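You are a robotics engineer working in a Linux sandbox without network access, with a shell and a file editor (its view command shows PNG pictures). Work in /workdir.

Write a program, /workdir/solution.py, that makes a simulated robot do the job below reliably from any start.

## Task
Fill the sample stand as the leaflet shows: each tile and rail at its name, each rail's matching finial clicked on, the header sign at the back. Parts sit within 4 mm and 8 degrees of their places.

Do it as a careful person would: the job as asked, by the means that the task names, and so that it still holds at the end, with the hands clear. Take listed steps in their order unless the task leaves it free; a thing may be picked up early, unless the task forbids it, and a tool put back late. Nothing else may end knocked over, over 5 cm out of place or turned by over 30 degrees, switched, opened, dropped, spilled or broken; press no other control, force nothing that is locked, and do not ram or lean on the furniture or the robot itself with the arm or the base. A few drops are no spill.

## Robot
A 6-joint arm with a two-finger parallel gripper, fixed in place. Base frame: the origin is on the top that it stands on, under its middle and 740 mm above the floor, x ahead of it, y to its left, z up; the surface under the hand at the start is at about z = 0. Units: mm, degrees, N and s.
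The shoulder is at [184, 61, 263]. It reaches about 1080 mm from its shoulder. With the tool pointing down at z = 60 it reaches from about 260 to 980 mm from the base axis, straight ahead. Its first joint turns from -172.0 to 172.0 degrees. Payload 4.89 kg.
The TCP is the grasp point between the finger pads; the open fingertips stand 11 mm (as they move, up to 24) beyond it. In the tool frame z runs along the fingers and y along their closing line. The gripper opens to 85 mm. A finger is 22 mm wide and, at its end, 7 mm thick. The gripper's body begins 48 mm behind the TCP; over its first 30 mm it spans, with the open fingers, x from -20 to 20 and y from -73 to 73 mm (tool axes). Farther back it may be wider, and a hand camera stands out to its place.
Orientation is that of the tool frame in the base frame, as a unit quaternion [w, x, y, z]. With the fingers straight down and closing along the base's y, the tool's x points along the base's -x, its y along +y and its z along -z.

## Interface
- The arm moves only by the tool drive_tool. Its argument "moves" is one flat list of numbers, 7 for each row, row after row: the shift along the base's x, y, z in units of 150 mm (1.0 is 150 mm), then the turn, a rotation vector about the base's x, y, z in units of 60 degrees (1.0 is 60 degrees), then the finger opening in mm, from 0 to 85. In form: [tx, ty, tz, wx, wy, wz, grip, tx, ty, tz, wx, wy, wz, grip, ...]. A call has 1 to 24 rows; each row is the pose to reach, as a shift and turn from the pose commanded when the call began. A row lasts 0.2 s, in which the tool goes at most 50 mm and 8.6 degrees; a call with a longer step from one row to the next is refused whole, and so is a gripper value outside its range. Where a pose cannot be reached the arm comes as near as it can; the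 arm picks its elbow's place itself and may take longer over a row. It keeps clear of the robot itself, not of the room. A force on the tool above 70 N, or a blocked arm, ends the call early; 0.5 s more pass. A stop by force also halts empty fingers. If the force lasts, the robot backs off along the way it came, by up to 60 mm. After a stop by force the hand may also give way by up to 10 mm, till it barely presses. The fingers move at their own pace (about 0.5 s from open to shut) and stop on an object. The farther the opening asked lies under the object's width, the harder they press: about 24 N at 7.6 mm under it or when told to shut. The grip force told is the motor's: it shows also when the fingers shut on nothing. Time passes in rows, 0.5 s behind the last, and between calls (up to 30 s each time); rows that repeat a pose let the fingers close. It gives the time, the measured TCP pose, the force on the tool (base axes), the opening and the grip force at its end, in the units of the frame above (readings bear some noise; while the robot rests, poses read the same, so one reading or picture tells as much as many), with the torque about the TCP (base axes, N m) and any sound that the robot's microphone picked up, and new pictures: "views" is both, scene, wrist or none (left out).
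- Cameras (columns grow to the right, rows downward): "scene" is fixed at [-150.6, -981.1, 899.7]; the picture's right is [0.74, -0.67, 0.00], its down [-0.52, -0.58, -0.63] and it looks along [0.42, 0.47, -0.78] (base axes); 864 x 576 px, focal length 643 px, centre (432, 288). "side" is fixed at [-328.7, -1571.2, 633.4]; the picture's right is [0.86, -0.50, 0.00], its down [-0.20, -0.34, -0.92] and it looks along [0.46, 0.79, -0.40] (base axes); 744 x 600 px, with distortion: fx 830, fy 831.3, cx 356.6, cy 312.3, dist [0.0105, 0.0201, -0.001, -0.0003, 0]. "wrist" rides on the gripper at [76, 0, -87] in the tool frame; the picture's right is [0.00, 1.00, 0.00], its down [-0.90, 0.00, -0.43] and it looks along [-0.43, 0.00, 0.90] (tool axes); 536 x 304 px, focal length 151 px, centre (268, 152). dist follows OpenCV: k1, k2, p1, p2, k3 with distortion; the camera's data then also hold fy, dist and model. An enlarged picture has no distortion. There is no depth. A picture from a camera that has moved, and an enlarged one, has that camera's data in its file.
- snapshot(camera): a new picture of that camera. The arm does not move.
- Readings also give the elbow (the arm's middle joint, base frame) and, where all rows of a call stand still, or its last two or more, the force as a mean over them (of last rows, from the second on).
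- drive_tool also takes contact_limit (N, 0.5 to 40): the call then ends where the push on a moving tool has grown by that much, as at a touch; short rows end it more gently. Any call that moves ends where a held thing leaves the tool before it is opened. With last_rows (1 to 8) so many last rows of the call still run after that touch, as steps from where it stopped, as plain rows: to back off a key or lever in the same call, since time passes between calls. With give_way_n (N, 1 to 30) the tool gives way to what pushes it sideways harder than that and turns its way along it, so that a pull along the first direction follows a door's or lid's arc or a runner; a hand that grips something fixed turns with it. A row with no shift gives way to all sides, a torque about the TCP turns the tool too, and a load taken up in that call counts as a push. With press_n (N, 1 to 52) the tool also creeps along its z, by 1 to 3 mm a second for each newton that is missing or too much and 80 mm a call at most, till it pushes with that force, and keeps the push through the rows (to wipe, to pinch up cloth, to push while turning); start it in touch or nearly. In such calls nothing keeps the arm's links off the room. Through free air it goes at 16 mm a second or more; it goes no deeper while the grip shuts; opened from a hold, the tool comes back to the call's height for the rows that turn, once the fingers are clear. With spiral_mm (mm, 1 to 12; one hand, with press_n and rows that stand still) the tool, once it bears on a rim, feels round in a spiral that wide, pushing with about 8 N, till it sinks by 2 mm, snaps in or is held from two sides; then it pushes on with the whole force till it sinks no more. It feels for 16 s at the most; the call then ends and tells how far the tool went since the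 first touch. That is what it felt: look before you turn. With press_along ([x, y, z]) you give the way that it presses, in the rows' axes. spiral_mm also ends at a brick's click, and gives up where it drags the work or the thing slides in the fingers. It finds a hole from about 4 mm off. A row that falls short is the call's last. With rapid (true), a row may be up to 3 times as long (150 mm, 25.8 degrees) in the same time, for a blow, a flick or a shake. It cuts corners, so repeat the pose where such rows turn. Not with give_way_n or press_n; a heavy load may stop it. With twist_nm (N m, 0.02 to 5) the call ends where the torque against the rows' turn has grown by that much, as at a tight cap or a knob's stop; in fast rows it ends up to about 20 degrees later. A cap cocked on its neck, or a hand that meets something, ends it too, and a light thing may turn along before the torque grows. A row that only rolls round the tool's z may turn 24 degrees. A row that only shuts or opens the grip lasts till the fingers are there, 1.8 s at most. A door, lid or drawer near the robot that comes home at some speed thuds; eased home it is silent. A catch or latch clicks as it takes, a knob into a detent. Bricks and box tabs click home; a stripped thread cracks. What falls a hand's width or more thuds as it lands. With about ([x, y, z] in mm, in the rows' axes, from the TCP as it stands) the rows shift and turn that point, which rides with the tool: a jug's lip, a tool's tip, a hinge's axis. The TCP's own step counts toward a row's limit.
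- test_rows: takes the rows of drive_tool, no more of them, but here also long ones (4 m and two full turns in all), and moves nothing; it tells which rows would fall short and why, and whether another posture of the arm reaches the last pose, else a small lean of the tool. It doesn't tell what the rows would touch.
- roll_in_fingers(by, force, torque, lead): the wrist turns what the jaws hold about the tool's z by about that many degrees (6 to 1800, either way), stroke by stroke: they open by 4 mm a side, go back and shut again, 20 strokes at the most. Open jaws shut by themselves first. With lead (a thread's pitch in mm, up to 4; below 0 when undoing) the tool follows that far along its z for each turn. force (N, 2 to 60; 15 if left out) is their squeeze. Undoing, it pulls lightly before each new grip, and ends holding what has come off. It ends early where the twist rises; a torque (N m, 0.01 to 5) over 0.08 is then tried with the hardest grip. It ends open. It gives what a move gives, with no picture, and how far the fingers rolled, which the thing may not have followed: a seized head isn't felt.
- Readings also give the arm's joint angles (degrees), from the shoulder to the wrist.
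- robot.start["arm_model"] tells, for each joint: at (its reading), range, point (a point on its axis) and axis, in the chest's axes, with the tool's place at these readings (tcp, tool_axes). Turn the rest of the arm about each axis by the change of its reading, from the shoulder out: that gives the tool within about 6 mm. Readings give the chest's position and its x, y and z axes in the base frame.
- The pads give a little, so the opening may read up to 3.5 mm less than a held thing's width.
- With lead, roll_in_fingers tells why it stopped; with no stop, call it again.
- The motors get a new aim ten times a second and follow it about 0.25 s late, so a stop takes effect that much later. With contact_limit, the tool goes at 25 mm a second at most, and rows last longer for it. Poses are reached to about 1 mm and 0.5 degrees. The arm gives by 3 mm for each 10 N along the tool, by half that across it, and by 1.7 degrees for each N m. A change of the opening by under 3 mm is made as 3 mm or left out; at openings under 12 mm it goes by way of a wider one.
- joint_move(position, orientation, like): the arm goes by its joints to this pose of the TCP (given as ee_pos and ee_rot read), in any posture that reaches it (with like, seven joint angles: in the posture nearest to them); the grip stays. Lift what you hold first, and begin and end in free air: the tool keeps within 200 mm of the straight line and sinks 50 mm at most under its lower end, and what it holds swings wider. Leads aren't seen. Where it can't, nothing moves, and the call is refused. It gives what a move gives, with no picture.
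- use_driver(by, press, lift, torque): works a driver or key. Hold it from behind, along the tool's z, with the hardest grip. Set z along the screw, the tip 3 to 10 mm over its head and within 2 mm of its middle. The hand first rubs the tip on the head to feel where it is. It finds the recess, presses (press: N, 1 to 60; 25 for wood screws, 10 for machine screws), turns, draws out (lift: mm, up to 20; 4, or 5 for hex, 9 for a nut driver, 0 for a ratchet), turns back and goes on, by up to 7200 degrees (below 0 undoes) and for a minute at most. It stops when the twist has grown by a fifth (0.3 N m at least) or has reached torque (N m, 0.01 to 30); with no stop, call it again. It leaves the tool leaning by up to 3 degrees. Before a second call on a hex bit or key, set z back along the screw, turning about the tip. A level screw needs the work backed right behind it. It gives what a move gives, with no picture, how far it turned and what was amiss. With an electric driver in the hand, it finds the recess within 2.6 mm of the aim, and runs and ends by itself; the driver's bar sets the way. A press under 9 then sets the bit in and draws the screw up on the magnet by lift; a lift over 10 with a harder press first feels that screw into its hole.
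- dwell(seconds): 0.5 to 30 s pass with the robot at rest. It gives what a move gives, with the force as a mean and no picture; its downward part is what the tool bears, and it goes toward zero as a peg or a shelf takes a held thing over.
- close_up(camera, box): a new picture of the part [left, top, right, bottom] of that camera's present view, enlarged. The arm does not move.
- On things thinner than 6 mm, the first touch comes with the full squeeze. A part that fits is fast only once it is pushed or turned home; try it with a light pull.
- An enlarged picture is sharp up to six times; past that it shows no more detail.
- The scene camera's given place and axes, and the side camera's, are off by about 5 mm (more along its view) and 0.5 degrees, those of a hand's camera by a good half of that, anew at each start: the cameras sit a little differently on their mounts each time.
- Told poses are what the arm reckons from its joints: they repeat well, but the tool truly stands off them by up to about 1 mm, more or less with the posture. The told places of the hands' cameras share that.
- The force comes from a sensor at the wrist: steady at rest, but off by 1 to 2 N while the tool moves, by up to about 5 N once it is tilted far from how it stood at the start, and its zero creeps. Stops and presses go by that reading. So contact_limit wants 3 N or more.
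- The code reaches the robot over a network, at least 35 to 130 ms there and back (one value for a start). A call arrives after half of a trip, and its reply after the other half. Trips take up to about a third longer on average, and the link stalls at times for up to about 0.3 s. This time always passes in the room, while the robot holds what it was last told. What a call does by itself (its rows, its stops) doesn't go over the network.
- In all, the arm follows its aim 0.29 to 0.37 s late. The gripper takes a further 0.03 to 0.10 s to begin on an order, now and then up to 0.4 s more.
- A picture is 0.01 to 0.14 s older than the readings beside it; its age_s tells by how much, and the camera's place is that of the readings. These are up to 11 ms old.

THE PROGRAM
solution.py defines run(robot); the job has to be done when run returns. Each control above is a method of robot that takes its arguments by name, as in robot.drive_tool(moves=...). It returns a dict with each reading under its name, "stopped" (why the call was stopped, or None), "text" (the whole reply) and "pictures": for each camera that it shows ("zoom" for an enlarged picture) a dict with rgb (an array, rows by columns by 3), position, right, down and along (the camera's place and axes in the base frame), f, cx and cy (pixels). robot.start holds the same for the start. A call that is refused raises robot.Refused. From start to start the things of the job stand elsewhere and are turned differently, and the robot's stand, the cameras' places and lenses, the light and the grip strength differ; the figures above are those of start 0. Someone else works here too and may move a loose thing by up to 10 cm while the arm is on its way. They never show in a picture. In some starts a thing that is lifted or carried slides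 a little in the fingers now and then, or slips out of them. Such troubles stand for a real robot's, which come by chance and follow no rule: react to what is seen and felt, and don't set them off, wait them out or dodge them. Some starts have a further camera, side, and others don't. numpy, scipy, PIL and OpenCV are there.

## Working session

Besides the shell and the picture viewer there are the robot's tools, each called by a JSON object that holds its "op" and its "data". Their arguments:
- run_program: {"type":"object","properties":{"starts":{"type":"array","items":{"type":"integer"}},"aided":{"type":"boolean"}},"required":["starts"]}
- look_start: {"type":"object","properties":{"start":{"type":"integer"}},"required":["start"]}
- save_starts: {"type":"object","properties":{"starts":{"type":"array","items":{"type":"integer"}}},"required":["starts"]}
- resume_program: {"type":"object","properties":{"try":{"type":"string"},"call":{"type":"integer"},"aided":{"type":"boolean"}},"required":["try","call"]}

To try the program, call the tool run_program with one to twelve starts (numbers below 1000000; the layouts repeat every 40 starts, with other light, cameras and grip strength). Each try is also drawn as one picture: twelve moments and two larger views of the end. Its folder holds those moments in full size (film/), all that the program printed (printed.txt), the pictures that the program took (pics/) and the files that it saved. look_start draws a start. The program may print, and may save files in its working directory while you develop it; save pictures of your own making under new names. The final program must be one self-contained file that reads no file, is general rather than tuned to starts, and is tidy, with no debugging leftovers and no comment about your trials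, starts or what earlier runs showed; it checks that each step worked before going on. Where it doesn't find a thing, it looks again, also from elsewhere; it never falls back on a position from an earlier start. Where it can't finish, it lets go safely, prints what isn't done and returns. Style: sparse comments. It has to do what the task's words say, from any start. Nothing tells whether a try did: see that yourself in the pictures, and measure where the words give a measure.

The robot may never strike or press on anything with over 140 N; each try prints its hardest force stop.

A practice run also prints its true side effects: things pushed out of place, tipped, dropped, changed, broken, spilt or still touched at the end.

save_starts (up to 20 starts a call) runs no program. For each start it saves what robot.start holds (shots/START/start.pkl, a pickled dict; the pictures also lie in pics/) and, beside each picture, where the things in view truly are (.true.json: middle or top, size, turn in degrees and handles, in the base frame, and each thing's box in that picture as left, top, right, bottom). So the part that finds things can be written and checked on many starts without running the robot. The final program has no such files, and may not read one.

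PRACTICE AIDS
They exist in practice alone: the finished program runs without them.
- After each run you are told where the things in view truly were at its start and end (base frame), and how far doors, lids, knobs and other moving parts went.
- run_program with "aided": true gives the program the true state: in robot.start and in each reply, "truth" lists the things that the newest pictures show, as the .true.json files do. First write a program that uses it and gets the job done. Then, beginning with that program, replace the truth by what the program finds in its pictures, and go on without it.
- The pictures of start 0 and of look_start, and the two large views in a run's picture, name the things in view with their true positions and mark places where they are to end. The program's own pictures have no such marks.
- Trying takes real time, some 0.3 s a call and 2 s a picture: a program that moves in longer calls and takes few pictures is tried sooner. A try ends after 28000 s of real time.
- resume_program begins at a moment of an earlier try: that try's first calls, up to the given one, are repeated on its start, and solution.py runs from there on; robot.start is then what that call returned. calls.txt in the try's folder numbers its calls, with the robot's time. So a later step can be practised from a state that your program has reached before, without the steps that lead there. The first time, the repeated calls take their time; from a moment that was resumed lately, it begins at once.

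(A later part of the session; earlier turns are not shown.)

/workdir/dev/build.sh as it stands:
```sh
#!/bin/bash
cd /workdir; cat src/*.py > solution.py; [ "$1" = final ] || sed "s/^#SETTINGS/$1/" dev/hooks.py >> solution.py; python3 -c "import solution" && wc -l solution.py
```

{"op": "run_program", "data": {"starts": [79,53,65,43,44,45,46,47], "aided": true}}

```text
start 79: the program ran to its end; ended at 199 s after 101 calls; force stops 0; side effects: none; picture: runs/015_start79/film.png
truly, at the start (base frame, mm): sample stand middle [300.0, -480.0, 45.0], turned -90.0 degrees; blue enamel tile middle [305.0, -223.0, 47.0], turned -90.0 degrees; red enamel tile middle [365.0, -127.0, 47.0], turned -90.0 degrees; cream enamel tile middle [245.0, -223.0, 47.0], turned -90.0 degrees; green enamel tile middle [245.0, -127.0, 47.0], turned -90.0 degrees; black enamel tile middle [365.0, -223.0, 47.0], turned -90.0 degrees; yellow enamel tile middle [305.0, -127.0, 47.0], turned -90.0 degrees; header sign middle [420.0, -175.0, 49.0], turned -90.0 degrees; brass rail sample middle [370.0, -770.0, 56.0], turned -90.0 degrees; copper rail sample middle [370.0, -825.0, 56.0], turned -90.0 degrees; nickel rail sample middle [370.0, -715.0, 56.0], turned -90.0 degrees; brass finial middle [205.0, -905.0, 16.0], turned -61.0 degrees; copper finial middle [254.0, -718.0, 25.0], turned -123.0 degrees; nickel finial middle [207.0, -769.0, 13.0], turned 96.0 degrees
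truly, at the end (base frame, mm): sample stand middle [300.0, -480.0, 45.0], turned -90.0 degrees; blue enamel tile middle [305.0, -223.0, 47.0], turned -90.0 degrees; red enamel tile middle [365.0, -127.0, 47.0], turned -90.0 degrees; cream enamel tile middle [245.0, -223.0, 47.0], turned -90.0 degrees; green enamel tile middle [245.0, -127.0, 47.0], turned -90.0 degrees; black enamel tile middle [365.0, -223.0, 47.0], turned -90.0 degrees; yellow enamel tile middle [305.0, -127.0, 47.0], turned -90.0 degrees; header sign middle [60.0, -519.0, 38.0], turned -90.0 degrees; brass rail sample middle [370.0, -770.0, 56.0], turned -90.0 degrees; copper rail sample middle [370.0, -825.0, 56.0], turned -90.0 degrees; nickel rail sample middle [370.0, -715.0, 56.0], turned -90.0 degrees; brass finial middle [205.0, -905.0, 16.0], turned -61.0 degrees; copper finial middle [254.0, -718.0, 25.0], turned -123.0 degrees; nickel finial middle [207.0, -769.0, 13.0], turned 96.0 degrees; rail board middle [320.0, -770.0, 15.0], turned -90.0 degrees; tile board middle [320.0, -175.0, 14.0], turned -90.0 degrees
Traceback (most recent call last):
  File "solution.py", line 1911, in run
    _run(robot)
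    ~~~~^^^^^^^
  File "solution.py", line 1786, in run
    step()
    ~~~~^^
  File "solution.py", line 1768, in do
    self.mount(part)
    ~~~~~~~~~~^^^^^^
  File "solution.py", line 1745, in mount
    self.transfer(part)
    ~~~~~~~~~~~~~^^^^^^
  File "solution.py", line 1720, in transfer
    self.insert(part, sockets)
    ~~~~~~~~~~~^^^^^^^^^^^^^^^
  File "solution.py", line 1603, in insert
    if not self.sight(part, socket, reviewed):
  File "solution.py", line 1834, in g
    r = f(self, *a, **k)
  File "solution.py", line 1581, in sight
    for slide in (0, 7, 14, 21) * (trials[0][0] < .8):
TypeError: can't multiply sequence by non-int of type 'numpy.bool'

[199] END real 345 cpu 97

start 53: the program ran to its end; ended at 178 s after 86 calls; force stops 0; side effects: none; picture: runs/015_start53/film.png
truly, at the start (base frame, mm): sample stand middle [529.0, -312.0, 45.0], turned -178.0 degrees; blue enamel tile middle [777.0, -305.0, 47.0], turned 180.0 degrees; red enamel tile middle [873.0, -365.0, 47.0], turned 180.0 degrees; cream enamel tile middle [777.0, -245.0, 47.0], turned 180.0 degrees; green enamel tile middle [873.0, -245.0, 47.0], turned 180.0 degrees; black enamel tile middle [777.0, -365.0, 47.0], turned 180.0 degrees; yellow enamel tile middle [873.0, -305.0, 47.0], turned 180.0 degrees; header sign middle [825.0, -420.0, 49.0], turned 180.0 degrees; brass rail sample middle [230.0, -388.0, 56.0], turned -179.0 degrees; copper rail sample middle [175.0, -389.0, 56.0], turned -179.0 degrees; nickel rail sample middle [285.0, -386.0, 56.0], turned -179.0 degrees; brass finial middle [175.0, -186.0, 16.0], turned 171.0 degrees; copper finial middle [283.0, -291.0, 25.0], turned 1.0 degrees; nickel finial middle [310.0, -120.0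, 16.0], turned -85.0 degrees; stand leaflet middle [256.0, -557.0, 133.0], turned 180.0 degrees; rail board middle [229.0, -338.0, 15.0], turned -179.0 degrees
truly, at the end (base frame, mm): sample stand middle [529.0, -312.0, 45.0], turned -178.0 degrees; blue enamel tile middle [777.0, -305.0, 47.0], turned 180.0 degrees; red enamel tile middle [873.0, -365.0, 47.0], turned 180.0 degrees; cream enamel tile middle [777.0, -245.0, 47.0], turned 180.0 degrees; green enamel tile middle [873.0, -245.0, 47.0], turned 180.0 degrees; black enamel tile middle [777.0, -365.0, 47.0], turned 180.0 degrees; yellow enamel tile middle [873.0, -305.0, 47.0], turned 180.0 degrees; header sign middle [570.0, -72.0, 38.0], turned 150.0 degrees; brass rail sample middle [230.0, -388.0, 56.0], turned -179.0 degrees; copper rail sample middle [175.0, -389.0, 56.0], turned -179.0 degrees; nickel rail sample middle [285.0, -386.0, 56.0], turned -179.0 degrees; brass finial middle [175.0, -186.0, 16.0], turned 171.0 degrees; copper finial middle [283.0, -291.0, 25.0], turned 1.0 degrees; nickel finial middle [310.0, -120.0, 16.0], turned -85.0 degrees; tile board middle [825.0, -320.0, 14.0], turned 180.0 degrees
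Traceback (most recent call last):
  File "solution.py", line 1911, in run
    _run(robot)
    ~~~~^^^^^^^
  File "solution.py", line 1786, in run
    step()
    ~~~~^^
  File "solution.py", line 1768, in do
    self.mount(part)
    ~~~~~~~~~~^^^^^^
  File "solution.py", line 1745, in mount
    self.transfer(part)
    ~~~~~~~~~~~~~^^^^^^
  File "solution.py", line 1720, in transfer
    self.insert(part, sockets)
    ~~~~~~~~~~~^^^^^^^^^^^^^^^
  File "solution.py", line 1603, in insert
    if not self.sight(part, socket, reviewed):
  File "solution.py", line 1834, in g
    r = f(self, *a, **k)
  File "solution.py", line 1581, in sight
    for slide in (0, 7, 14, 21) * (trials[0][0] < .8):
TypeError: can't multiply sequence by non-int of type 'numpy.bool'

[178] END real 292 cpu 70

start 65: the program ran to its end; ended at 161 s after 76 calls; force stops 0; side effects: none; picture: runs/015_start65/film.png
truly, at the start (base frame, mm): sample stand middle [528.0, -311.0, 45.0], turned -180.0 degrees; blue enamel tile middle [777.0, -305.0, 47.0], turned 180.0 degrees; red enamel tile middle [873.0, -365.0, 47.0], turned 180.0 degrees; cream enamel tile middle [777.0, -245.0, 47.0], turned 180.0 degrees; green enamel tile middle [873.0, -245.0, 47.0], turned 180.0 degrees; black enamel tile middle [777.0, -365.0, 47.0], turned 180.0 degrees; yellow enamel tile middle [873.0, -305.0, 47.0], turned 180.0 degrees; header sign middle [825.0, -420.0, 49.0], turned 180.0 degrees; brass rail sample middle [230.0, -370.0, 56.0], turned 180.0 degrees; copper rail sample middle [175.0, -370.0, 56.0], turned 180.0 degrees; nickel rail sample middle [285.0, -370.0, 56.0], turned 180.0 degrees; brass finial middle [143.0, -292.0, 25.0], turned 162.0 degrees; copper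 finial middle [314.0, -146.0, 13.0], turned -175.0 degrees; nickel finial middle [340.0, -101.0, 16.0], turned -157.0 degrees
truly, at the end (base frame, mm): sample stand middle [528.0, -311.0, 45.0], turned -180.0 degrees; blue enamel tile middle [777.0, -305.0, 47.0], turned -180.0 degrees; red enamel tile middle [873.0, -365.0, 47.0], turned -180.0 degrees; cream enamel tile middle [777.0, -245.0, 47.0], turned -180.0 degrees; green enamel tile middle [873.0, -245.0, 47.0], turned -180.0 degrees; black enamel tile middle [777.0, -365.0, 47.0], turned -180.0 degrees; yellow enamel tile middle [873.0, -305.0, 47.0], turned -180.0 degrees; header sign middle [587.0, -37.0, 8.0], turned 150.0 degrees; brass rail sample middle [230.0, -370.0, 56.0], turned 180.0 degrees; copper rail sample middle [175.0, -370.0, 56.0], turned 180.0 degrees; nickel rail sample middle [285.0, -370.0, 56.0], turned 180.0 degrees; brass finial middle [143.0, -292.0, 25.0], turned 162.0 degrees; copper finial middle [314.0, -146.0, 13.0], turned -175.0 degrees; nickel finial middle [340.0, -101.0, 16.0], turned -157.0 degrees; tile board middle [825.0, -320.0, 14.0], turned -180.0 degrees; rail board middle [230.0, -320.0, 15.0], turned 180.0 degrees
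Traceback (most recent call last):
  File "solution.py", line 1911, in run
    _run(robot)
    ~~~~^^^^^^^
  File "solution.py", line 1786, in run
    step()
    ~~~~^^
  File "solution.py", line 1768, in do
    self.mount(part)
    ~~~~~~~~~~^^^^^^
  File "solution.py", line 1745, in mount
    self.transfer(part)
    ~~~~~~~~~~~~~^^^^^^
  File "solution.py", line 1720, in transfer
    self.insert(part, sockets)
    ~~~~~~~~~~~^^^^^^^^^^^^^^^
  File "solution.py", line 1603, in insert
    if not self.sight(part, socket, reviewed):
  File "solution.py", line 1834, in g
    r = f(self, *a, **k)
  File "solution.py", line 1581, in sight
    for slide in (0, 7, 14, 21) * (trials[0][0] < .8):
TypeError: can't multiply sequence by non-int of type 'numpy.bool'

[161] END real 288 cpu 66

start 43: the program ran to its end; ended at 159 s after 75 calls; force stops 0; side effects: none; picture: runs/015_start43/film.png
truly, at the start (base frame, mm): sample stand middle [525.0, -302.0, 45.0], turned 179.0 degrees; blue enamel tile middle [777.0, -305.0, 47.0], turned 180.0 degrees; red enamel tile middle [873.0, -365.0, 47.0], turned 180.0 degrees; cream enamel tile middle [777.0, -245.0, 47.0], turned 180.0 degrees; green enamel tile middle [873.0, -245.0, 47.0], turned 180.0 degrees; black enamel tile middle [777.0, -365.0, 47.0], turned 180.0 degrees; yellow enamel tile middle [873.0, -305.0, 47.0], turned 180.0 degrees; header sign middle [825.0, -420.0, 49.0], turned 180.0 degrees; brass rail sample middle [230.0, -370.0, 56.0], turned -180.0 degrees; copper rail sample middle [175.0, -370.0, 56.0], turned -180.0 degrees; nickel rail sample middle [285.0, -370.0, 56.0], turned -180.0 degrees; brass finial middle [209.0, -172.0, 16.0], turned -157.0 degrees; copper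 finial middle [274.0, -226.0, 25.0], turned 73.0 degrees; nickel finial middle [230.0, -275.0, 25.0], turned 0.0 degrees; rail board middle [230.0, -320.0, 15.0], turned 180.0 degrees; stand leaflet middle [251.0, -547.0, 133.0], turned 178.0 degrees
truly, at the end (base frame, mm): sample stand middle [525.0, -302.0, 45.0], turned 179.0 degrees; blue enamel tile middle [777.0, -305.0, 47.0], turned -180.0 degrees; red enamel tile middle [873.0, -365.0, 47.0], turned -180.0 degrees; cream enamel tile middle [777.0, -245.0, 47.0], turned -180.0 degrees; green enamel tile middle [873.0, -245.0, 47.0], turned -180.0 degrees; black enamel tile middle [777.0, -365.0, 47.0], turned -180.0 degrees; yellow enamel tile middle [873.0, -305.0, 47.0], turned -180.0 degrees; header sign middle [547.0, -97.0, 3.0], turned 150.0 degrees; brass rail sample middle [230.0, -370.0, 56.0], turned -180.0 degrees; copper rail sample middle [175.0, -370.0, 56.0], turned -180.0 degrees; nickel rail sample middle [285.0, -370.0, 56.0], turned -180.0 degrees; brass finial middle [209.0, -172.0, 16.0], turned -157.0 degrees; copper finial middle [274.0, -226.0, 25.0], turned 73.0 degrees; nickel finial middle [230.0, -275.0, 25.0], turned 0.0 degrees; tile board middle [825.0, -320.0, 14.0], turned -180.0 degrees; rail board middle [230.0, -320.0, 15.0], turned 180.0 degrees
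Traceback (most recent call last):
  File "solution.py", line 1911, in run
    _run(robot)
    ~~~~^^^^^^^
  File "solution.py", line 1786, in run
    step()
    ~~~~^^
  File "solution.py", line 1768, in do
    self.mount(part)
    ~~~~~~~~~~^^^^^^
  File "solution.py", line 1745, in mount
    self.transfer(part)
    ~~~~~~~~~~~~~^^^^^^
  File "solution.py", line 1720, in transfer
    self.insert(part, sockets)
    ~~~~~~~~~~~^^^^^^^^^^^^^^^
  File "solution.py", line 1603, in insert
    if not self.sight(part, socket, reviewed):
  File "solution.py", line 1834, in g
    r = f(self, *a, **k)
  File "solution.py", line 1581, in sight
    for slide in (0, 7, 14, 21) * (trials[0][0] < .8):
TypeError: can't multiply sequence by non-int of type 'numpy.bool'

[159] END real 286 cpu 64

start 44: the program ran to its end; ended at 166 s after 75 calls; force stops 0; side effects: none; picture: runs/015_start44/film.png
truly, at the start (base frame, mm): sample stand middle [516.0, -320.0, 45.0], turned -177.0 degrees; blue enamel tile middle [777.0, -305.0, 47.0], turned 180.0 degrees; red enamel tile middle [873.0, -365.0, 47.0], turned 180.0 degrees; cream enamel tile middle [777.0, -245.0, 47.0], turned 180.0 degrees; green enamel tile middle [873.0, -245.0, 47.0], turned 180.0 degrees; black enamel tile middle [777.0, -365.0, 47.0], turned 180.0 degrees; yellow enamel tile middle [873.0, -305.0, 47.0], turned 180.0 degrees; header sign middle [825.0, -420.0, 49.0], turned 180.0 degrees; brass rail sample middle [230.0, -370.0, 56.0], turned -180.0 degrees; copper rail sample middle [175.0, -370.0, 56.0], turned -180.0 degrees; nickel rail sample middle [285.0, -370.0, 56.0], turned -180.0 degrees; brass finial middle [46.0, -319.0, 16.0], turned -7.0 degrees; copper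 finial middle [344.0, -169.0, 16.0], turned -118.0 degrees; nickel finial middle [224.0, -253.0, 25.0], turned -84.0 degrees; tile board middle [825.0, -320.0, 14.0], turned 180.0 degrees
truly, at the end (base frame, mm): sample stand middle [516.0, -320.0, 45.0], turned -177.0 degrees; blue enamel tile middle [777.0, -305.0, 47.0], turned -180.0 degrees; red enamel tile middle [873.0, -365.0, 47.0], turned -180.0 degrees; cream enamel tile middle [777.0, -245.0, 47.0], turned -180.0 degrees; green enamel tile middle [873.0, -245.0, 47.0], turned -180.0 degrees; black enamel tile middle [777.0, -365.0, 47.0], turned -180.0 degrees; yellow enamel tile middle [873.0, -305.0, 47.0], turned -180.0 degrees; header sign middle [555.0, -80.0, 38.0], turned 150.0 degrees; brass rail sample middle [230.0, -370.0, 56.0], turned -180.0 degrees; copper rail sample middle [175.0, -370.0, 56.0], turned -180.0 degrees; nickel rail sample middle [285.0, -370.0, 56.0], turned -180.0 degrees; brass finial middle [46.0, -319.0, 16.0], turned -7.0 degrees; copper finial middle [344.0, -169.0, 16.0], turned -118.0 degrees; nickel finial middle [224.0, -253.0, 25.0], turned -84.0 degrees; tile board middle [825.0, -320.0, 14.0], turned -180.0 degrees; rail board middle [230.0, -320.0, 15.0], turned 180.0 degrees
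Traceback (most recent call last):
  File "solution.py", line 1911, in run
    _run(robot)
    ~~~~^^^^^^^
  File "solution.py", line 1786, in run
    step()
    ~~~~^^
  File "solution.py", line 1768, in do
    self.mount(part)
    ~~~~~~~~~~^^^^^^
  File "solution.py", line 1745, in mount
    self.transfer(part)
    ~~~~~~~~~~~~~^^^^^^
  File "solution.py", line 1720, in transfer
    self.insert(part, sockets)
    ~~~~~~~~~~~^^^^^^^^^^^^^^^
  File "solution.py", line 1603, in insert
    if not self.sight(part, socket, reviewed):
  File "solution.py", line 1834, in g
    r = f(self, *a, **k)
  File "solution.py", line 1581, in sight
    for slide in (0, 7, 14, 21) * (trials[0][0] < .8):
TypeError: can't multiply sequence by non-int of type 'numpy.bool'

[166] END real 282 cpu 64

start 45: the program ran to its end; ended at 158 s after 74 calls; force stops 0; side effects: none; picture: runs/015_start45/film.png
truly, at the start (base frame, mm): sample stand middle [317.0, -481.0, 45.0], turned -85.0 degrees; blue enamel tile middle [305.0, -223.0, 47.0], turned -90.0 degrees; red enamel tile middle [365.0, -127.0, 47.0], turned -90.0 degrees; cream enamel tile middle [245.0, -223.0, 47.0], turned -90.0 degrees; green enamel tile middle [245.0, -127.0, 47.0], turned -90.0 degrees; black enamel tile middle [365.0, -223.0, 47.0], turned -90.0 degrees; yellow enamel tile middle [305.0, -127.0, 47.0], turned -90.0 degrees; header sign middle [420.0, -175.0, 49.0], turned -90.0 degrees; brass rail sample middle [366.0, -782.0, 56.0], turned -88.0 degrees; copper rail sample middle [367.0, -837.0, 56.0], turned -88.0 degrees; nickel rail sample middle [364.0, -727.0, 56.0], turned -88.0 degrees; brass finial middle [272.0, -839.0, 25.0], turned 92.0 degrees; copper finial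 middle [221.0, -752.0, 25.0], turned 143.0 degrees; nickel finial middle [271.0, -784.0, 25.0], turned 92.0 degrees
truly, at the end (base frame, mm): sample stand middle [317.0, -481.0, 45.0], turned -85.0 degrees; blue enamel tile middle [305.0, -223.0, 47.0], turned -90.0 degrees; red enamel tile middle [365.0, -127.0, 47.0], turned -90.0 degrees; cream enamel tile middle [245.0, -223.0, 47.0], turned -90.0 degrees; green enamel tile middle [245.0, -127.0, 47.0], turned -90.0 degrees; black enamel tile middle [365.0, -223.0, 47.0], turned -90.0 degrees; yellow enamel tile middle [305.0, -127.0, 47.0], turned -90.0 degrees; header sign middle [41.0, -521.0, 3.0], turned -90.0 degrees; brass rail sample middle [366.0, -782.0, 56.0], turned -88.0 degrees; copper rail sample middle [367.0, -837.0, 56.0], turned -88.0 degrees; nickel rail sample middle [364.0, -727.0, 56.0], turned -88.0 degrees; brass finial middle [272.0, -839.0, 25.0], turned 92.0 degrees; copper finial middle [221.0, -752.0, 25.0], turned 143.0 degrees; nickel finial middle [271.0, -784.0, 25.0], turned 92.0 degrees; rail board middle [316.0, -783.0, 15.0], turned -88.0 degrees; tile board middle [320.0, -175.0, 14.0], turned -90.0 degrees
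Traceback (most recent call last):
  File "solution.py", line 1911, in run
    _run(robot)
    ~~~~^^^^^^^
  File "solution.py", line 1786, in run
    step()
    ~~~~^^
  File "solution.py", line 1768, in do
    self.mount(part)
    ~~~~~~~~~~^^^^^^
  File "solution.py", line 1745, in mount
    self.transfer(part)
    ~~~~~~~~~~~~~^^^^^^
  File "solution.py", line 1720, in transfer
    self.insert(part, sockets)
    ~~~~~~~~~~~^^^^^^^^^^^^^^^
  File "solution.py", line 1603, in insert
    if not self.sight(part, socket, reviewed):
  File "solution.py", line 1834, in g
    r = f(self, *a, **k)
  File "solution.py", line 1581, in sight
    for slide in (0, 7, 14, 21) * (trials[0][0] < .8):
TypeError: can't multiply sequence by non-int of type 'numpy.bool'

[158] END real 278 cpu 65

start 46: the program ran to its end; ended at 162 s after 75 calls; force stops 0; side effects: none; picture: runs/015_start46/film.png
truly, at the start (base frame, mm): sample stand middle [520.0, -300.0, 45.0], turned -180.0 degrees; blue enamel tile middle [770.0, -328.0, 47.0], turned -177.0 degrees; red enamel tile middle [869.0, -383.0, 47.0], turned -177.0 degrees; cream enamel tile middle [767.0, -268.0, 47.0], turned -177.0 degrees; green enamel tile middle [863.0, -264.0, 47.0], turned -177.0 degrees; black enamel tile middle [773.0, -388.0, 47.0], turned -177.0 degrees; yellow enamel tile middle [866.0, -323.0, 47.0], turned -177.0 degrees; header sign middle [823.0, -441.0, 49.0], turned -177.0 degrees; brass rail sample middle [230.0, -370.0, 56.0], turned -180.0 degrees; copper rail sample middle [175.0, -370.0, 56.0], turned -180.0 degrees; nickel rail sample middle [285.0, -370.0, 56.0], turned -180.0 degrees; brass finial middle [175.0, -275.0, 25.0], turned 0.0 degrees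; copper finial middle [302.0, -236.0, 25.0], turned 0.0 degrees; nickel finial middle [297.0, -179.0, 16.0], turned 121.0 degrees; stand leaflet middle [250.0, -575.0, 133.0], turned 180.0 degrees; rail board middle [230.0, -320.0, 15.0], turned -180.0 degrees
truly, at the end (base frame, mm): sample stand middle [520.0, -300.0, 45.0], turned -180.0 degrees; blue enamel tile middle [770.0, -328.0, 47.0], turned -177.0 degrees; red enamel tile middle [869.0, -383.0, 47.0], turned -177.0 degrees; cream enamel tile middle [767.0, -268.0, 47.0], turned -177.0 degrees; green enamel tile middle [863.0, -264.0, 47.0], turned -177.0 degrees; black enamel tile middle [773.0, -388.0, 47.0], turned -177.0 degrees; yellow enamel tile middle [866.0, -323.0, 47.0], turned -177.0 degrees; header sign middle [520.0, -60.0, 38.0], turned 150.0 degrees; brass rail sample middle [230.0, -370.0, 56.0], turned -180.0 degrees; copper rail sample middle [175.0, -370.0, 56.0], turned -180.0 degrees; nickel rail sample middle [285.0, -370.0, 56.0], turned -180.0 degrees; brass finial middle [175.0, -275.0, 25.0], turned 0.0 degrees; copper finial middle [302.0, -236.0, 25.0], turned 0.0 degrees; nickel finial middle [297.0, -179.0, 16.0], turned 121.0 degrees; rail board middle [230.0, -320.0, 15.0], turned -180.0 degrees; tile board middle [818.0, -341.0, 14.0], turned -177.0 degrees
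Traceback (most recent call last):
  File "solution.py", line 1911, in run
    _run(robot)
    ~~~~^^^^^^^
  File "solution.py", line 1786, in run
    step()
    ~~~~^^
  File "solution.py", line 1768, in do
    self.mount(part)
    ~~~~~~~~~~^^^^^^
  File "solution.py", line 1745, in mount
    self.transfer(part)
    ~~~~~~~~~~~~~^^^^^^
  File "solution.py", line 1720, in transfer
    self.insert(part, sockets)
    ~~~~~~~~~~~^^^^^^^^^^^^^^^
  File "solution.py", line 1603, in insert
    if not self.sight(part, socket, reviewed):
  File "solution.py", line 1834, in g
    r = f(self, *a, **k)
  File "solution.py", line 1581, in sight
    for slide in (0, 7, 14, 21) * (trials[0][0] < .8):
TypeError: can't multiply sequence by non-int of type 'numpy.bool'

[162] END real 287 cpu 65

start 47: the program ran to its end; ended at 159 s after 75 calls; force stops 0; side effects: none; picture: runs/015_start47/film.png
truly, at the start (base frame, mm): sample stand middle [518.0, -317.0, 45.0], turned -177.0 degrees; blue enamel tile middle [775.0, -335.0, 47.0], turned 179.0 degrees; red enamel tile middle [870.0, -397.0, 47.0], turned 179.0 degrees; cream enamel tile middle [776.0, -275.0, 47.0], turned 179.0 degrees; green enamel tile middle [872.0, -277.0, 47.0], turned 179.0 degrees; black enamel tile middle [774.0, -395.0, 47.0], turned 179.0 degrees; yellow enamel tile middle [871.0, -337.0, 47.0], turned 179.0 degrees; header sign middle [821.0, -451.0, 49.0], turned 179.0 degrees; brass rail sample middle [230.0, -370.0, 56.0], turned -180.0 degrees; copper rail sample middle [175.0, -370.0, 56.0], turned -180.0 degrees; nickel rail sample middle [285.0, -370.0, 56.0], turned -180.0 degrees; brass finial middle [79.0, -314.0, 16.0], turned -91.0 degrees; copper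 finial middle [293.0, -236.0, 25.0], turned -11.0 degrees; nickel finial middle [233.0, -266.0, 25.0], turned -159.0 degrees; stand leaflet middle [287.0, -560.0, 133.0], turned -177.0 degrees; rail board middle [230.0, -320.0, 15.0], turned 180.0 degrees
truly, at the end (base frame, mm): sample stand middle [518.0, -317.0, 45.0], turned -177.0 degrees; blue enamel tile middle [775.0, -335.0, 47.0], turned 179.0 degrees; red enamel tile middle [870.0, -397.0, 47.0], turned 179.0 degrees; cream enamel tile middle [776.0, -275.0, 47.0], turned 179.0 degrees; green enamel tile middle [872.0, -277.0, 47.0], turned 179.0 degrees; black enamel tile middle [774.0, -395.0, 47.0], turned 179.0 degrees; yellow enamel tile middle [871.0, -337.0, 47.0], turned 179.0 degrees; header sign middle [499.0, -108.0, 4.0], turned 150.0 degrees; brass rail sample middle [230.0, -370.0, 56.0], turned -180.0 degrees; copper rail sample middle [175.0, -370.0, 56.0], turned -180.0 degrees; nickel rail sample middle [285.0, -370.0, 56.0], turned -180.0 degrees; brass finial middle [79.0, -314.0, 16.0], turned -91.0 degrees; copper finial middle [293.0, -236.0, 25.0], turned -11.0 degrees; nickel finial middle [233.0, -266.0, 25.0], turned -159.0 degrees; rail board middle [230.0, -320.0, 15.0], turned 180.0 degrees; tile board middle [823.0, -351.0, 14.0], turned 179.0 degrees
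Traceback (most recent call last):
  File "solution.py", line 1911, in run
    _run(robot)
    ~~~~^^^^^^^
  File "solution.py", line 1786, in run
    step()
    ~~~~^^
  File "solution.py", line 1768, in do
    self.mount(part)
    ~~~~~~~~~~^^^^^^
  File "solution.py", line 1745, in mount
    self.transfer(part)
    ~~~~~~~~~~~~~^^^^^^
  File "solution.py", line 1720, in transfer
    self.insert(part, sockets)
    ~~~~~~~~~~~^^^^^^^^^^^^^^^
  File "solution.py", line 1603, in insert
    if not self.sight(part, socket, reviewed):
  File "solution.py", line 1834, in g
    r = f(self, *a, **k)
  File "solution.py", line 1581, in sight
    for slide in (0, 7, 14, 21) * (trials[0][0] < .8):
TypeError: can't multiply sequence by non-int of type 'numpy.bool'

[160] END real 289 cpu 66
```

```bash
cd /workdir; sed -i 's/for slide in (0, 7, 14, 21) \* (trials\[0\]\[0\] < .8):/for slide in (0, 7, 14, 21) if trials[0][0] < .8 else ():/' src/e_job.py; dev/build.sh "DROPS = ['tile', 'tile', 'rail', 'finial']"; rm -rf runs/015_*
```

```text
1917 solution.py
```

{"op": "run_program", "data": {"starts": [79], "aided": true}}

```text
start 79: the program ran to its end; ended at 915 s after 456 calls; force stops 0; side effects: none; picture: runs/016_start79/film.png
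truly, at the start (base frame, mm): sample stand middle [300.0, -480.0, 45.0], turned -90.0 degrees; blue enamel tile middle [305.0, -223.0, 47.0], turned -90.0 degrees; red enamel tile middle [365.0, -127.0, 47.0], turned -90.0 degrees; cream enamel tile middle [245.0, -223.0, 47.0], turned -90.0 degrees; green enamel tile middle [245.0, -127.0, 47.0], turned -90.0 degrees; black enamel tile middle [365.0, -223.0, 47.0], turned -90.0 degrees; yellow enamel tile middle [305.0, -127.0, 47.0], turned -90.0 degrees; header sign middle [420.0, -175.0, 49.0], turned -90.0 degrees; brass rail sample middle [370.0, -770.0, 56.0], turned -90.0 degrees; copper rail sample middle [370.0, -825.0, 56.0], turned -90.0 degrees; nickel rail sample middle [370.0, -715.0, 56.0], turned -90.0 degrees; brass finial middle [205.0, -905.0, 16.0], turned -61.0 degrees; copper finial middle [254.0, -718.0, 25.0], turned -123.0 degrees; nickel finial middle [207.0, -769.0, 13.0], turned 96.0 degrees
truly, at the end (base frame, mm): sample stand middle [300.0, -480.0, 45.0], turned -90.0 degrees; blue enamel tile middle [305.0, -223.0, 47.0], turned -90.0 degrees; red enamel tile middle [365.0, -127.0, 47.0], turned -90.0 degrees; cream enamel tile middle [245.0, -223.0, 47.0], turned -90.0 degrees; green enamel tile middle [245.0, -127.0, 47.0], turned -90.0 degrees; black enamel tile middle [312.0, -396.0, 86.0], turned -91.0 degrees; yellow enamel tile middle [305.0, -495.0, 70.0], turned 90.0 degrees; header sign middle [360.0, -425.0, 112.0], turned -90.0 degrees; brass rail sample middle [370.0, -770.0, 56.0], turned -90.0 degrees; copper rail sample middle [370.0, -825.0, 56.0], turned -90.0 degrees; nickel rail sample middle [370.0, -715.0, 56.0], turned -90.0 degrees; brass finial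 middle [205.0, -905.0, 16.0], turned -61.0 degrees; copper finial middle [254.0, -718.0, 25.0], turned -123.0 degrees; nickel finial middle [207.0, -769.0, 13.0], turned 96.0 degrees; rail board middle [320.0, -770.0, 15.0], turned -90.0 degrees; stand leaflet middle [556.0, -764.0, 133.0], turned -86.0 degrees
truly, parts that move: blue mailer right front ear turns from 90 (shut) to 0 (open) degrees: -0 at the start, -0 to -0 on the way, -0 at the end
solution.py:806: RuntimeWarning: invalid value encountered in divide
  places = random.choice(points, count, p=odds / odds.sum())
yellow tile: it slipped out of the fingers
yellow tile: it slipped out of the fingers
black tile: it slipped out of the fingers (forced)
Traceback (most recent call last):
  File "solution.py", line 1911, in run
    _run(robot)
    ~~~~^^^^^^^
  File "solution.py", line 1786, in run
    step()
    ~~~~^^
  File "solution.py", line 1768, in do
    self.mount(part)
    ~~~~~~~~~~^^^^^^
  File "solution.py", line 1739, in mount
    if part.holder is None and not self.find(part):
  File "solution.py", line 1372, in find
    if self.examine(part):
  File "solution.py", line 1834, in g
    r = f(self, *a, **k)
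  File "solution.py", line 1337, in examine
    poses = [part.pose] + [pose for _, pose in search.guesses(middle - 20, middle + 20, 9600)[:5]]
  File "solution.py", line 1834, in g
    r = f(self, *a, **k)
  File "solution.py", line 819, in guesses
    places, turns = self.first_trials(low, high, sockets, random, count)
  File "solution.py", line 806, in first_trials
    places = random.choice(points, count, p=odds / odds.sum())
  File "numpy/random/_generator.pyx", line 890, in numpy.random._generator.Generator.choice
ValueError: Probabilities contain NaN

[915] END real 697 cpu 371
```

```bash
cd /workdir; cat > dev/tr.sh <<'EOF'
#!/bin/bash
# dev/tr.sh RUN:START FROM TO [width]  -- trace without fits between two clock times
d=/workdir/runs/$(printf %03d ${1%:*})_start${1#*:}
awk -v a=$2 -v b=$3 '/^\[[0-9]+\]/{t=substr($1,2)+0} t>=a&&t<=b' $d/trace.txt | grep -v "^\[[0-9]*\]  fit" | grep -v "^     " | sed 's/stopped in row//; s/the force on the tool changed by as much a*/touch/; s/  */ /g' | cut -c1-${4:-170}
EOF
chmod +x dev/tr.sh; dev/tr.sh 16:79 185 999
```

```text
[189] stop: 8: touch [ 360.5 -430.4 167.1] F [-0.6 1.1 -1.8] o 4.8
[192] stop: 4: touch [ 360.4 -426.2 152. ] F [ 0.2 0.1 -0.2] o 4.8
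[192] sunk to [0.35 0.16 0.25] yaw 0.1 up [-0.16 0.09] 1.00
[201] sits header sign stand True [0.37 0.13 0. ] yaw -0.3 up [0.2 0.22] 1.00 TRUE [360.0, -425.0, 112.0] yaw -90.0 tilt 0
[201] plan yellow tile to stand width (8, 22) tcp in part [-0. 0. 75.18] [ 0. 0. -1.] lean [ 0.03 0.18 -0. ] roll 34 room 25.0
[214] fetched yellow tile o 8.1
[216] stop: 6: the held thing left the tool; the commande [ 304.7 -127.3 197.9] F [-0.4 -0.1 -0.7] o 0.0
yellow tile: it slipped out of the fingers
[224] sits yellow tile tile board False TRUE [331.0, -132.0, 47.0] yaw -91.0 tilt 59
[245] scan yellow tile 50 [ 304.87 -127.36 0. ] 110 TRUE [331.0, -132.0, 47.0] yaw -91.0 tilt 59 
[291] examine yellow tile True 53 merit 0.62 sup 0.58 [ 339.73 -132.42 52.49] [0.86 0.02 0.51] TRUE [331.0, -132.0, 47.0] yaw -91.0 tilt 59
[291] plan yellow tile to stand width (54, 68) tcp in part [ 0. 14.15 51.55] [-0. -0.87 -0.5 ] lean [-3.94 -0.47 0. ] roll -47 room 2.8
[328] fetched yellow tile o 54.0
[331] stop: 7: the held thing left the tool; the commande [ 338.1 -180.7 170.1] F [-0.1 0.5 0. ] o 0.0
yellow tile: it slipped out of the fingers
[336] sits yellow tile tile board False TRUE [310.0, -138.0, 31.0] yaw -80.0 tilt 90
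[357] scan yellow tile 58 [ 334.83 -181.37 0. ] 110 TRUE [310.0, -138.0, 31.0] yaw -80.0 tilt 90 
[402] examine yellow tile True 61 merit 1.29 sup 0.65 [ 309.5 -137.86 31.63] [-0.98 -0.17 0. ] TRUE [310.0, -138.0, 31.0] yaw -80.0 tilt 90
[402] plan yellow tile to table width (54, 68) tcp in part [-0. 17.03 24. ] [ 0. -1. -0.] lean [ 0.01 0.12 -0. ] roll -64 room 1.6
[434] fetched yellow tile o 54.0
[446] stop: 9: touch [ 59.2 -520.3 21.3] F [0.5 0.9 0.6] o 54.0
[448] laid down yellow tile [ 65.2 -509.87 4.29] [0.5 0.87 0. ]
[477] examine yellow tile True 66 merit 1.54 sup 0.66 [ 65.56 -508.96 4.28] [ 0.49 0.87 -0.01] TRUE [66.0, -510.0, 4.0] yaw 150.0 tilt 90
[477] plan yellow tile to stand width (54, 68) tcp in part [ 0. 19.94 59.51] [-0. -0.87 -0.5 ] lean [-26.57 14.88 0. ] roll 18 room 1.1
[505] fetched yellow tile o 54.0
[514] sight yellow tile True over seat [ 0.46 -0.09 44.97] yaw 0.3 up [0.02 0.32] 1.00 lean [ 0.03 -59.98 0. ] roll 63
[518] stop: 13: touch [ 283.7 -495. 92.7] F [-1.5 1.5 0.9] o 54.0
[518] sunk to 0.2
[520] sits yellow tile stand True [ 0.01 -0.06 0. ] yaw 0.1 up [-0.04 -0.19] 1.00 TRUE [305.0, -495.0, 70.0] yaw 90.0 tilt 0
[520] plan black tile to stand width (8, 22) tcp in part [-0. 0. 75.18] [ 0. 0. -1.] lean [-0.13 -0.06 0. ] roll 33 room 25.0
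[535] fetched black tile o 8.1
[543] FORCED DROP black tile [ 311.28 -399.91 250.72]
[544] HEARD thud F [ 0.64 0.05 -0.39]
black tile: it slipped out of the fingers (forced)
[569] scan black tile 74 [ 311.28 -399.81 0. ] 110 TRUE [312.0, -396.0, 86.0] yaw -91.0 tilt 0 
[620] examine black tile False 77 merit 0.29 sup 0.66 [ 312.53 -396.65 86.12] [-0.01 -0. 1. ] TRUE [312.0, -396.0, 86.0] yaw -91.0 tilt 0
[664] scan black tile 80 [ 311.28 -399.81 0. ] 240 TRUE [312.0, -396.0, 86.0] yaw -91.0 tilt 0 
[707] examine black tile False 83 merit 0.27 sup 0.73 [ 312.47 -396.28 85.99] [-0.01 -0. 1. ] TRUE [312.0, -396.0, 86.0] yaw -91.0 tilt 0
[740] examine black tile False 86 merit 0.24 sup 0.43 [ 136.4 -121.43 28.97] [-0.11 -0.96 -0.25] TRUE [312.0, -396.0, 86.0] yaw -91.0 tilt 0
[777] examine black tile False 89 merit 0.21 sup 0.48 [ 111.03 -205.12 73.85] [-0.83 0.01 0.55] TRUE [312.0, -396.0, 86.0] yaw -91.0 tilt 0
[819] scan black tile 92 [ -18.72 -400.32 0. ] 240 TRUE [312.0, -396.0, 86.0] yaw -91.0 tilt 0 
[871] scan black tile 95 [ 146.72 -685.85 0. ] 240 TRUE [312.0, -396.0, 86.0] yaw -91.0 tilt 0 
Traceback (most recent call last):
 File "solution.py", line 1911, in run
 _run(robot)
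 ~~~~^^^^^^^
 File "solution.py", line 1786, in run
 step()
 ~~~~^^
 File "solution.py", line 1768, in do
 self.mount(part)
 ~~~~~~~~~~^^^^^^
 File "solution.py", line 1739, in mount
 if part.holder is None and not self.find(part):
 File "solution.py", line 1372, in find
 if self.examine(part):
 File "solution.py", line 1834, in g
 r = f(self, *a, **k)
 File "solution.py", line 1337, in examine
 poses = [part.pose] + [pose for _, pose in search.guesses(middle - 20, middle + 20, 9600)[:5]]
 File "solution.py", line 1834, in g
 r = f(self, *a, **k)
 File "solution.py", line 819, in guesses
 places, turns = self.first_trials(low, high, sockets, random, count)
 File "solution.py", line 806, in first_trials
 places = random.choice(points, count, p=odds / odds.sum())
 File "numpy/random/_generator.pyx", line 890, in numpy.random._generator.Generator.choice
ValueError: Probabilities contain NaN

[915] END real 697 cpu 371
```

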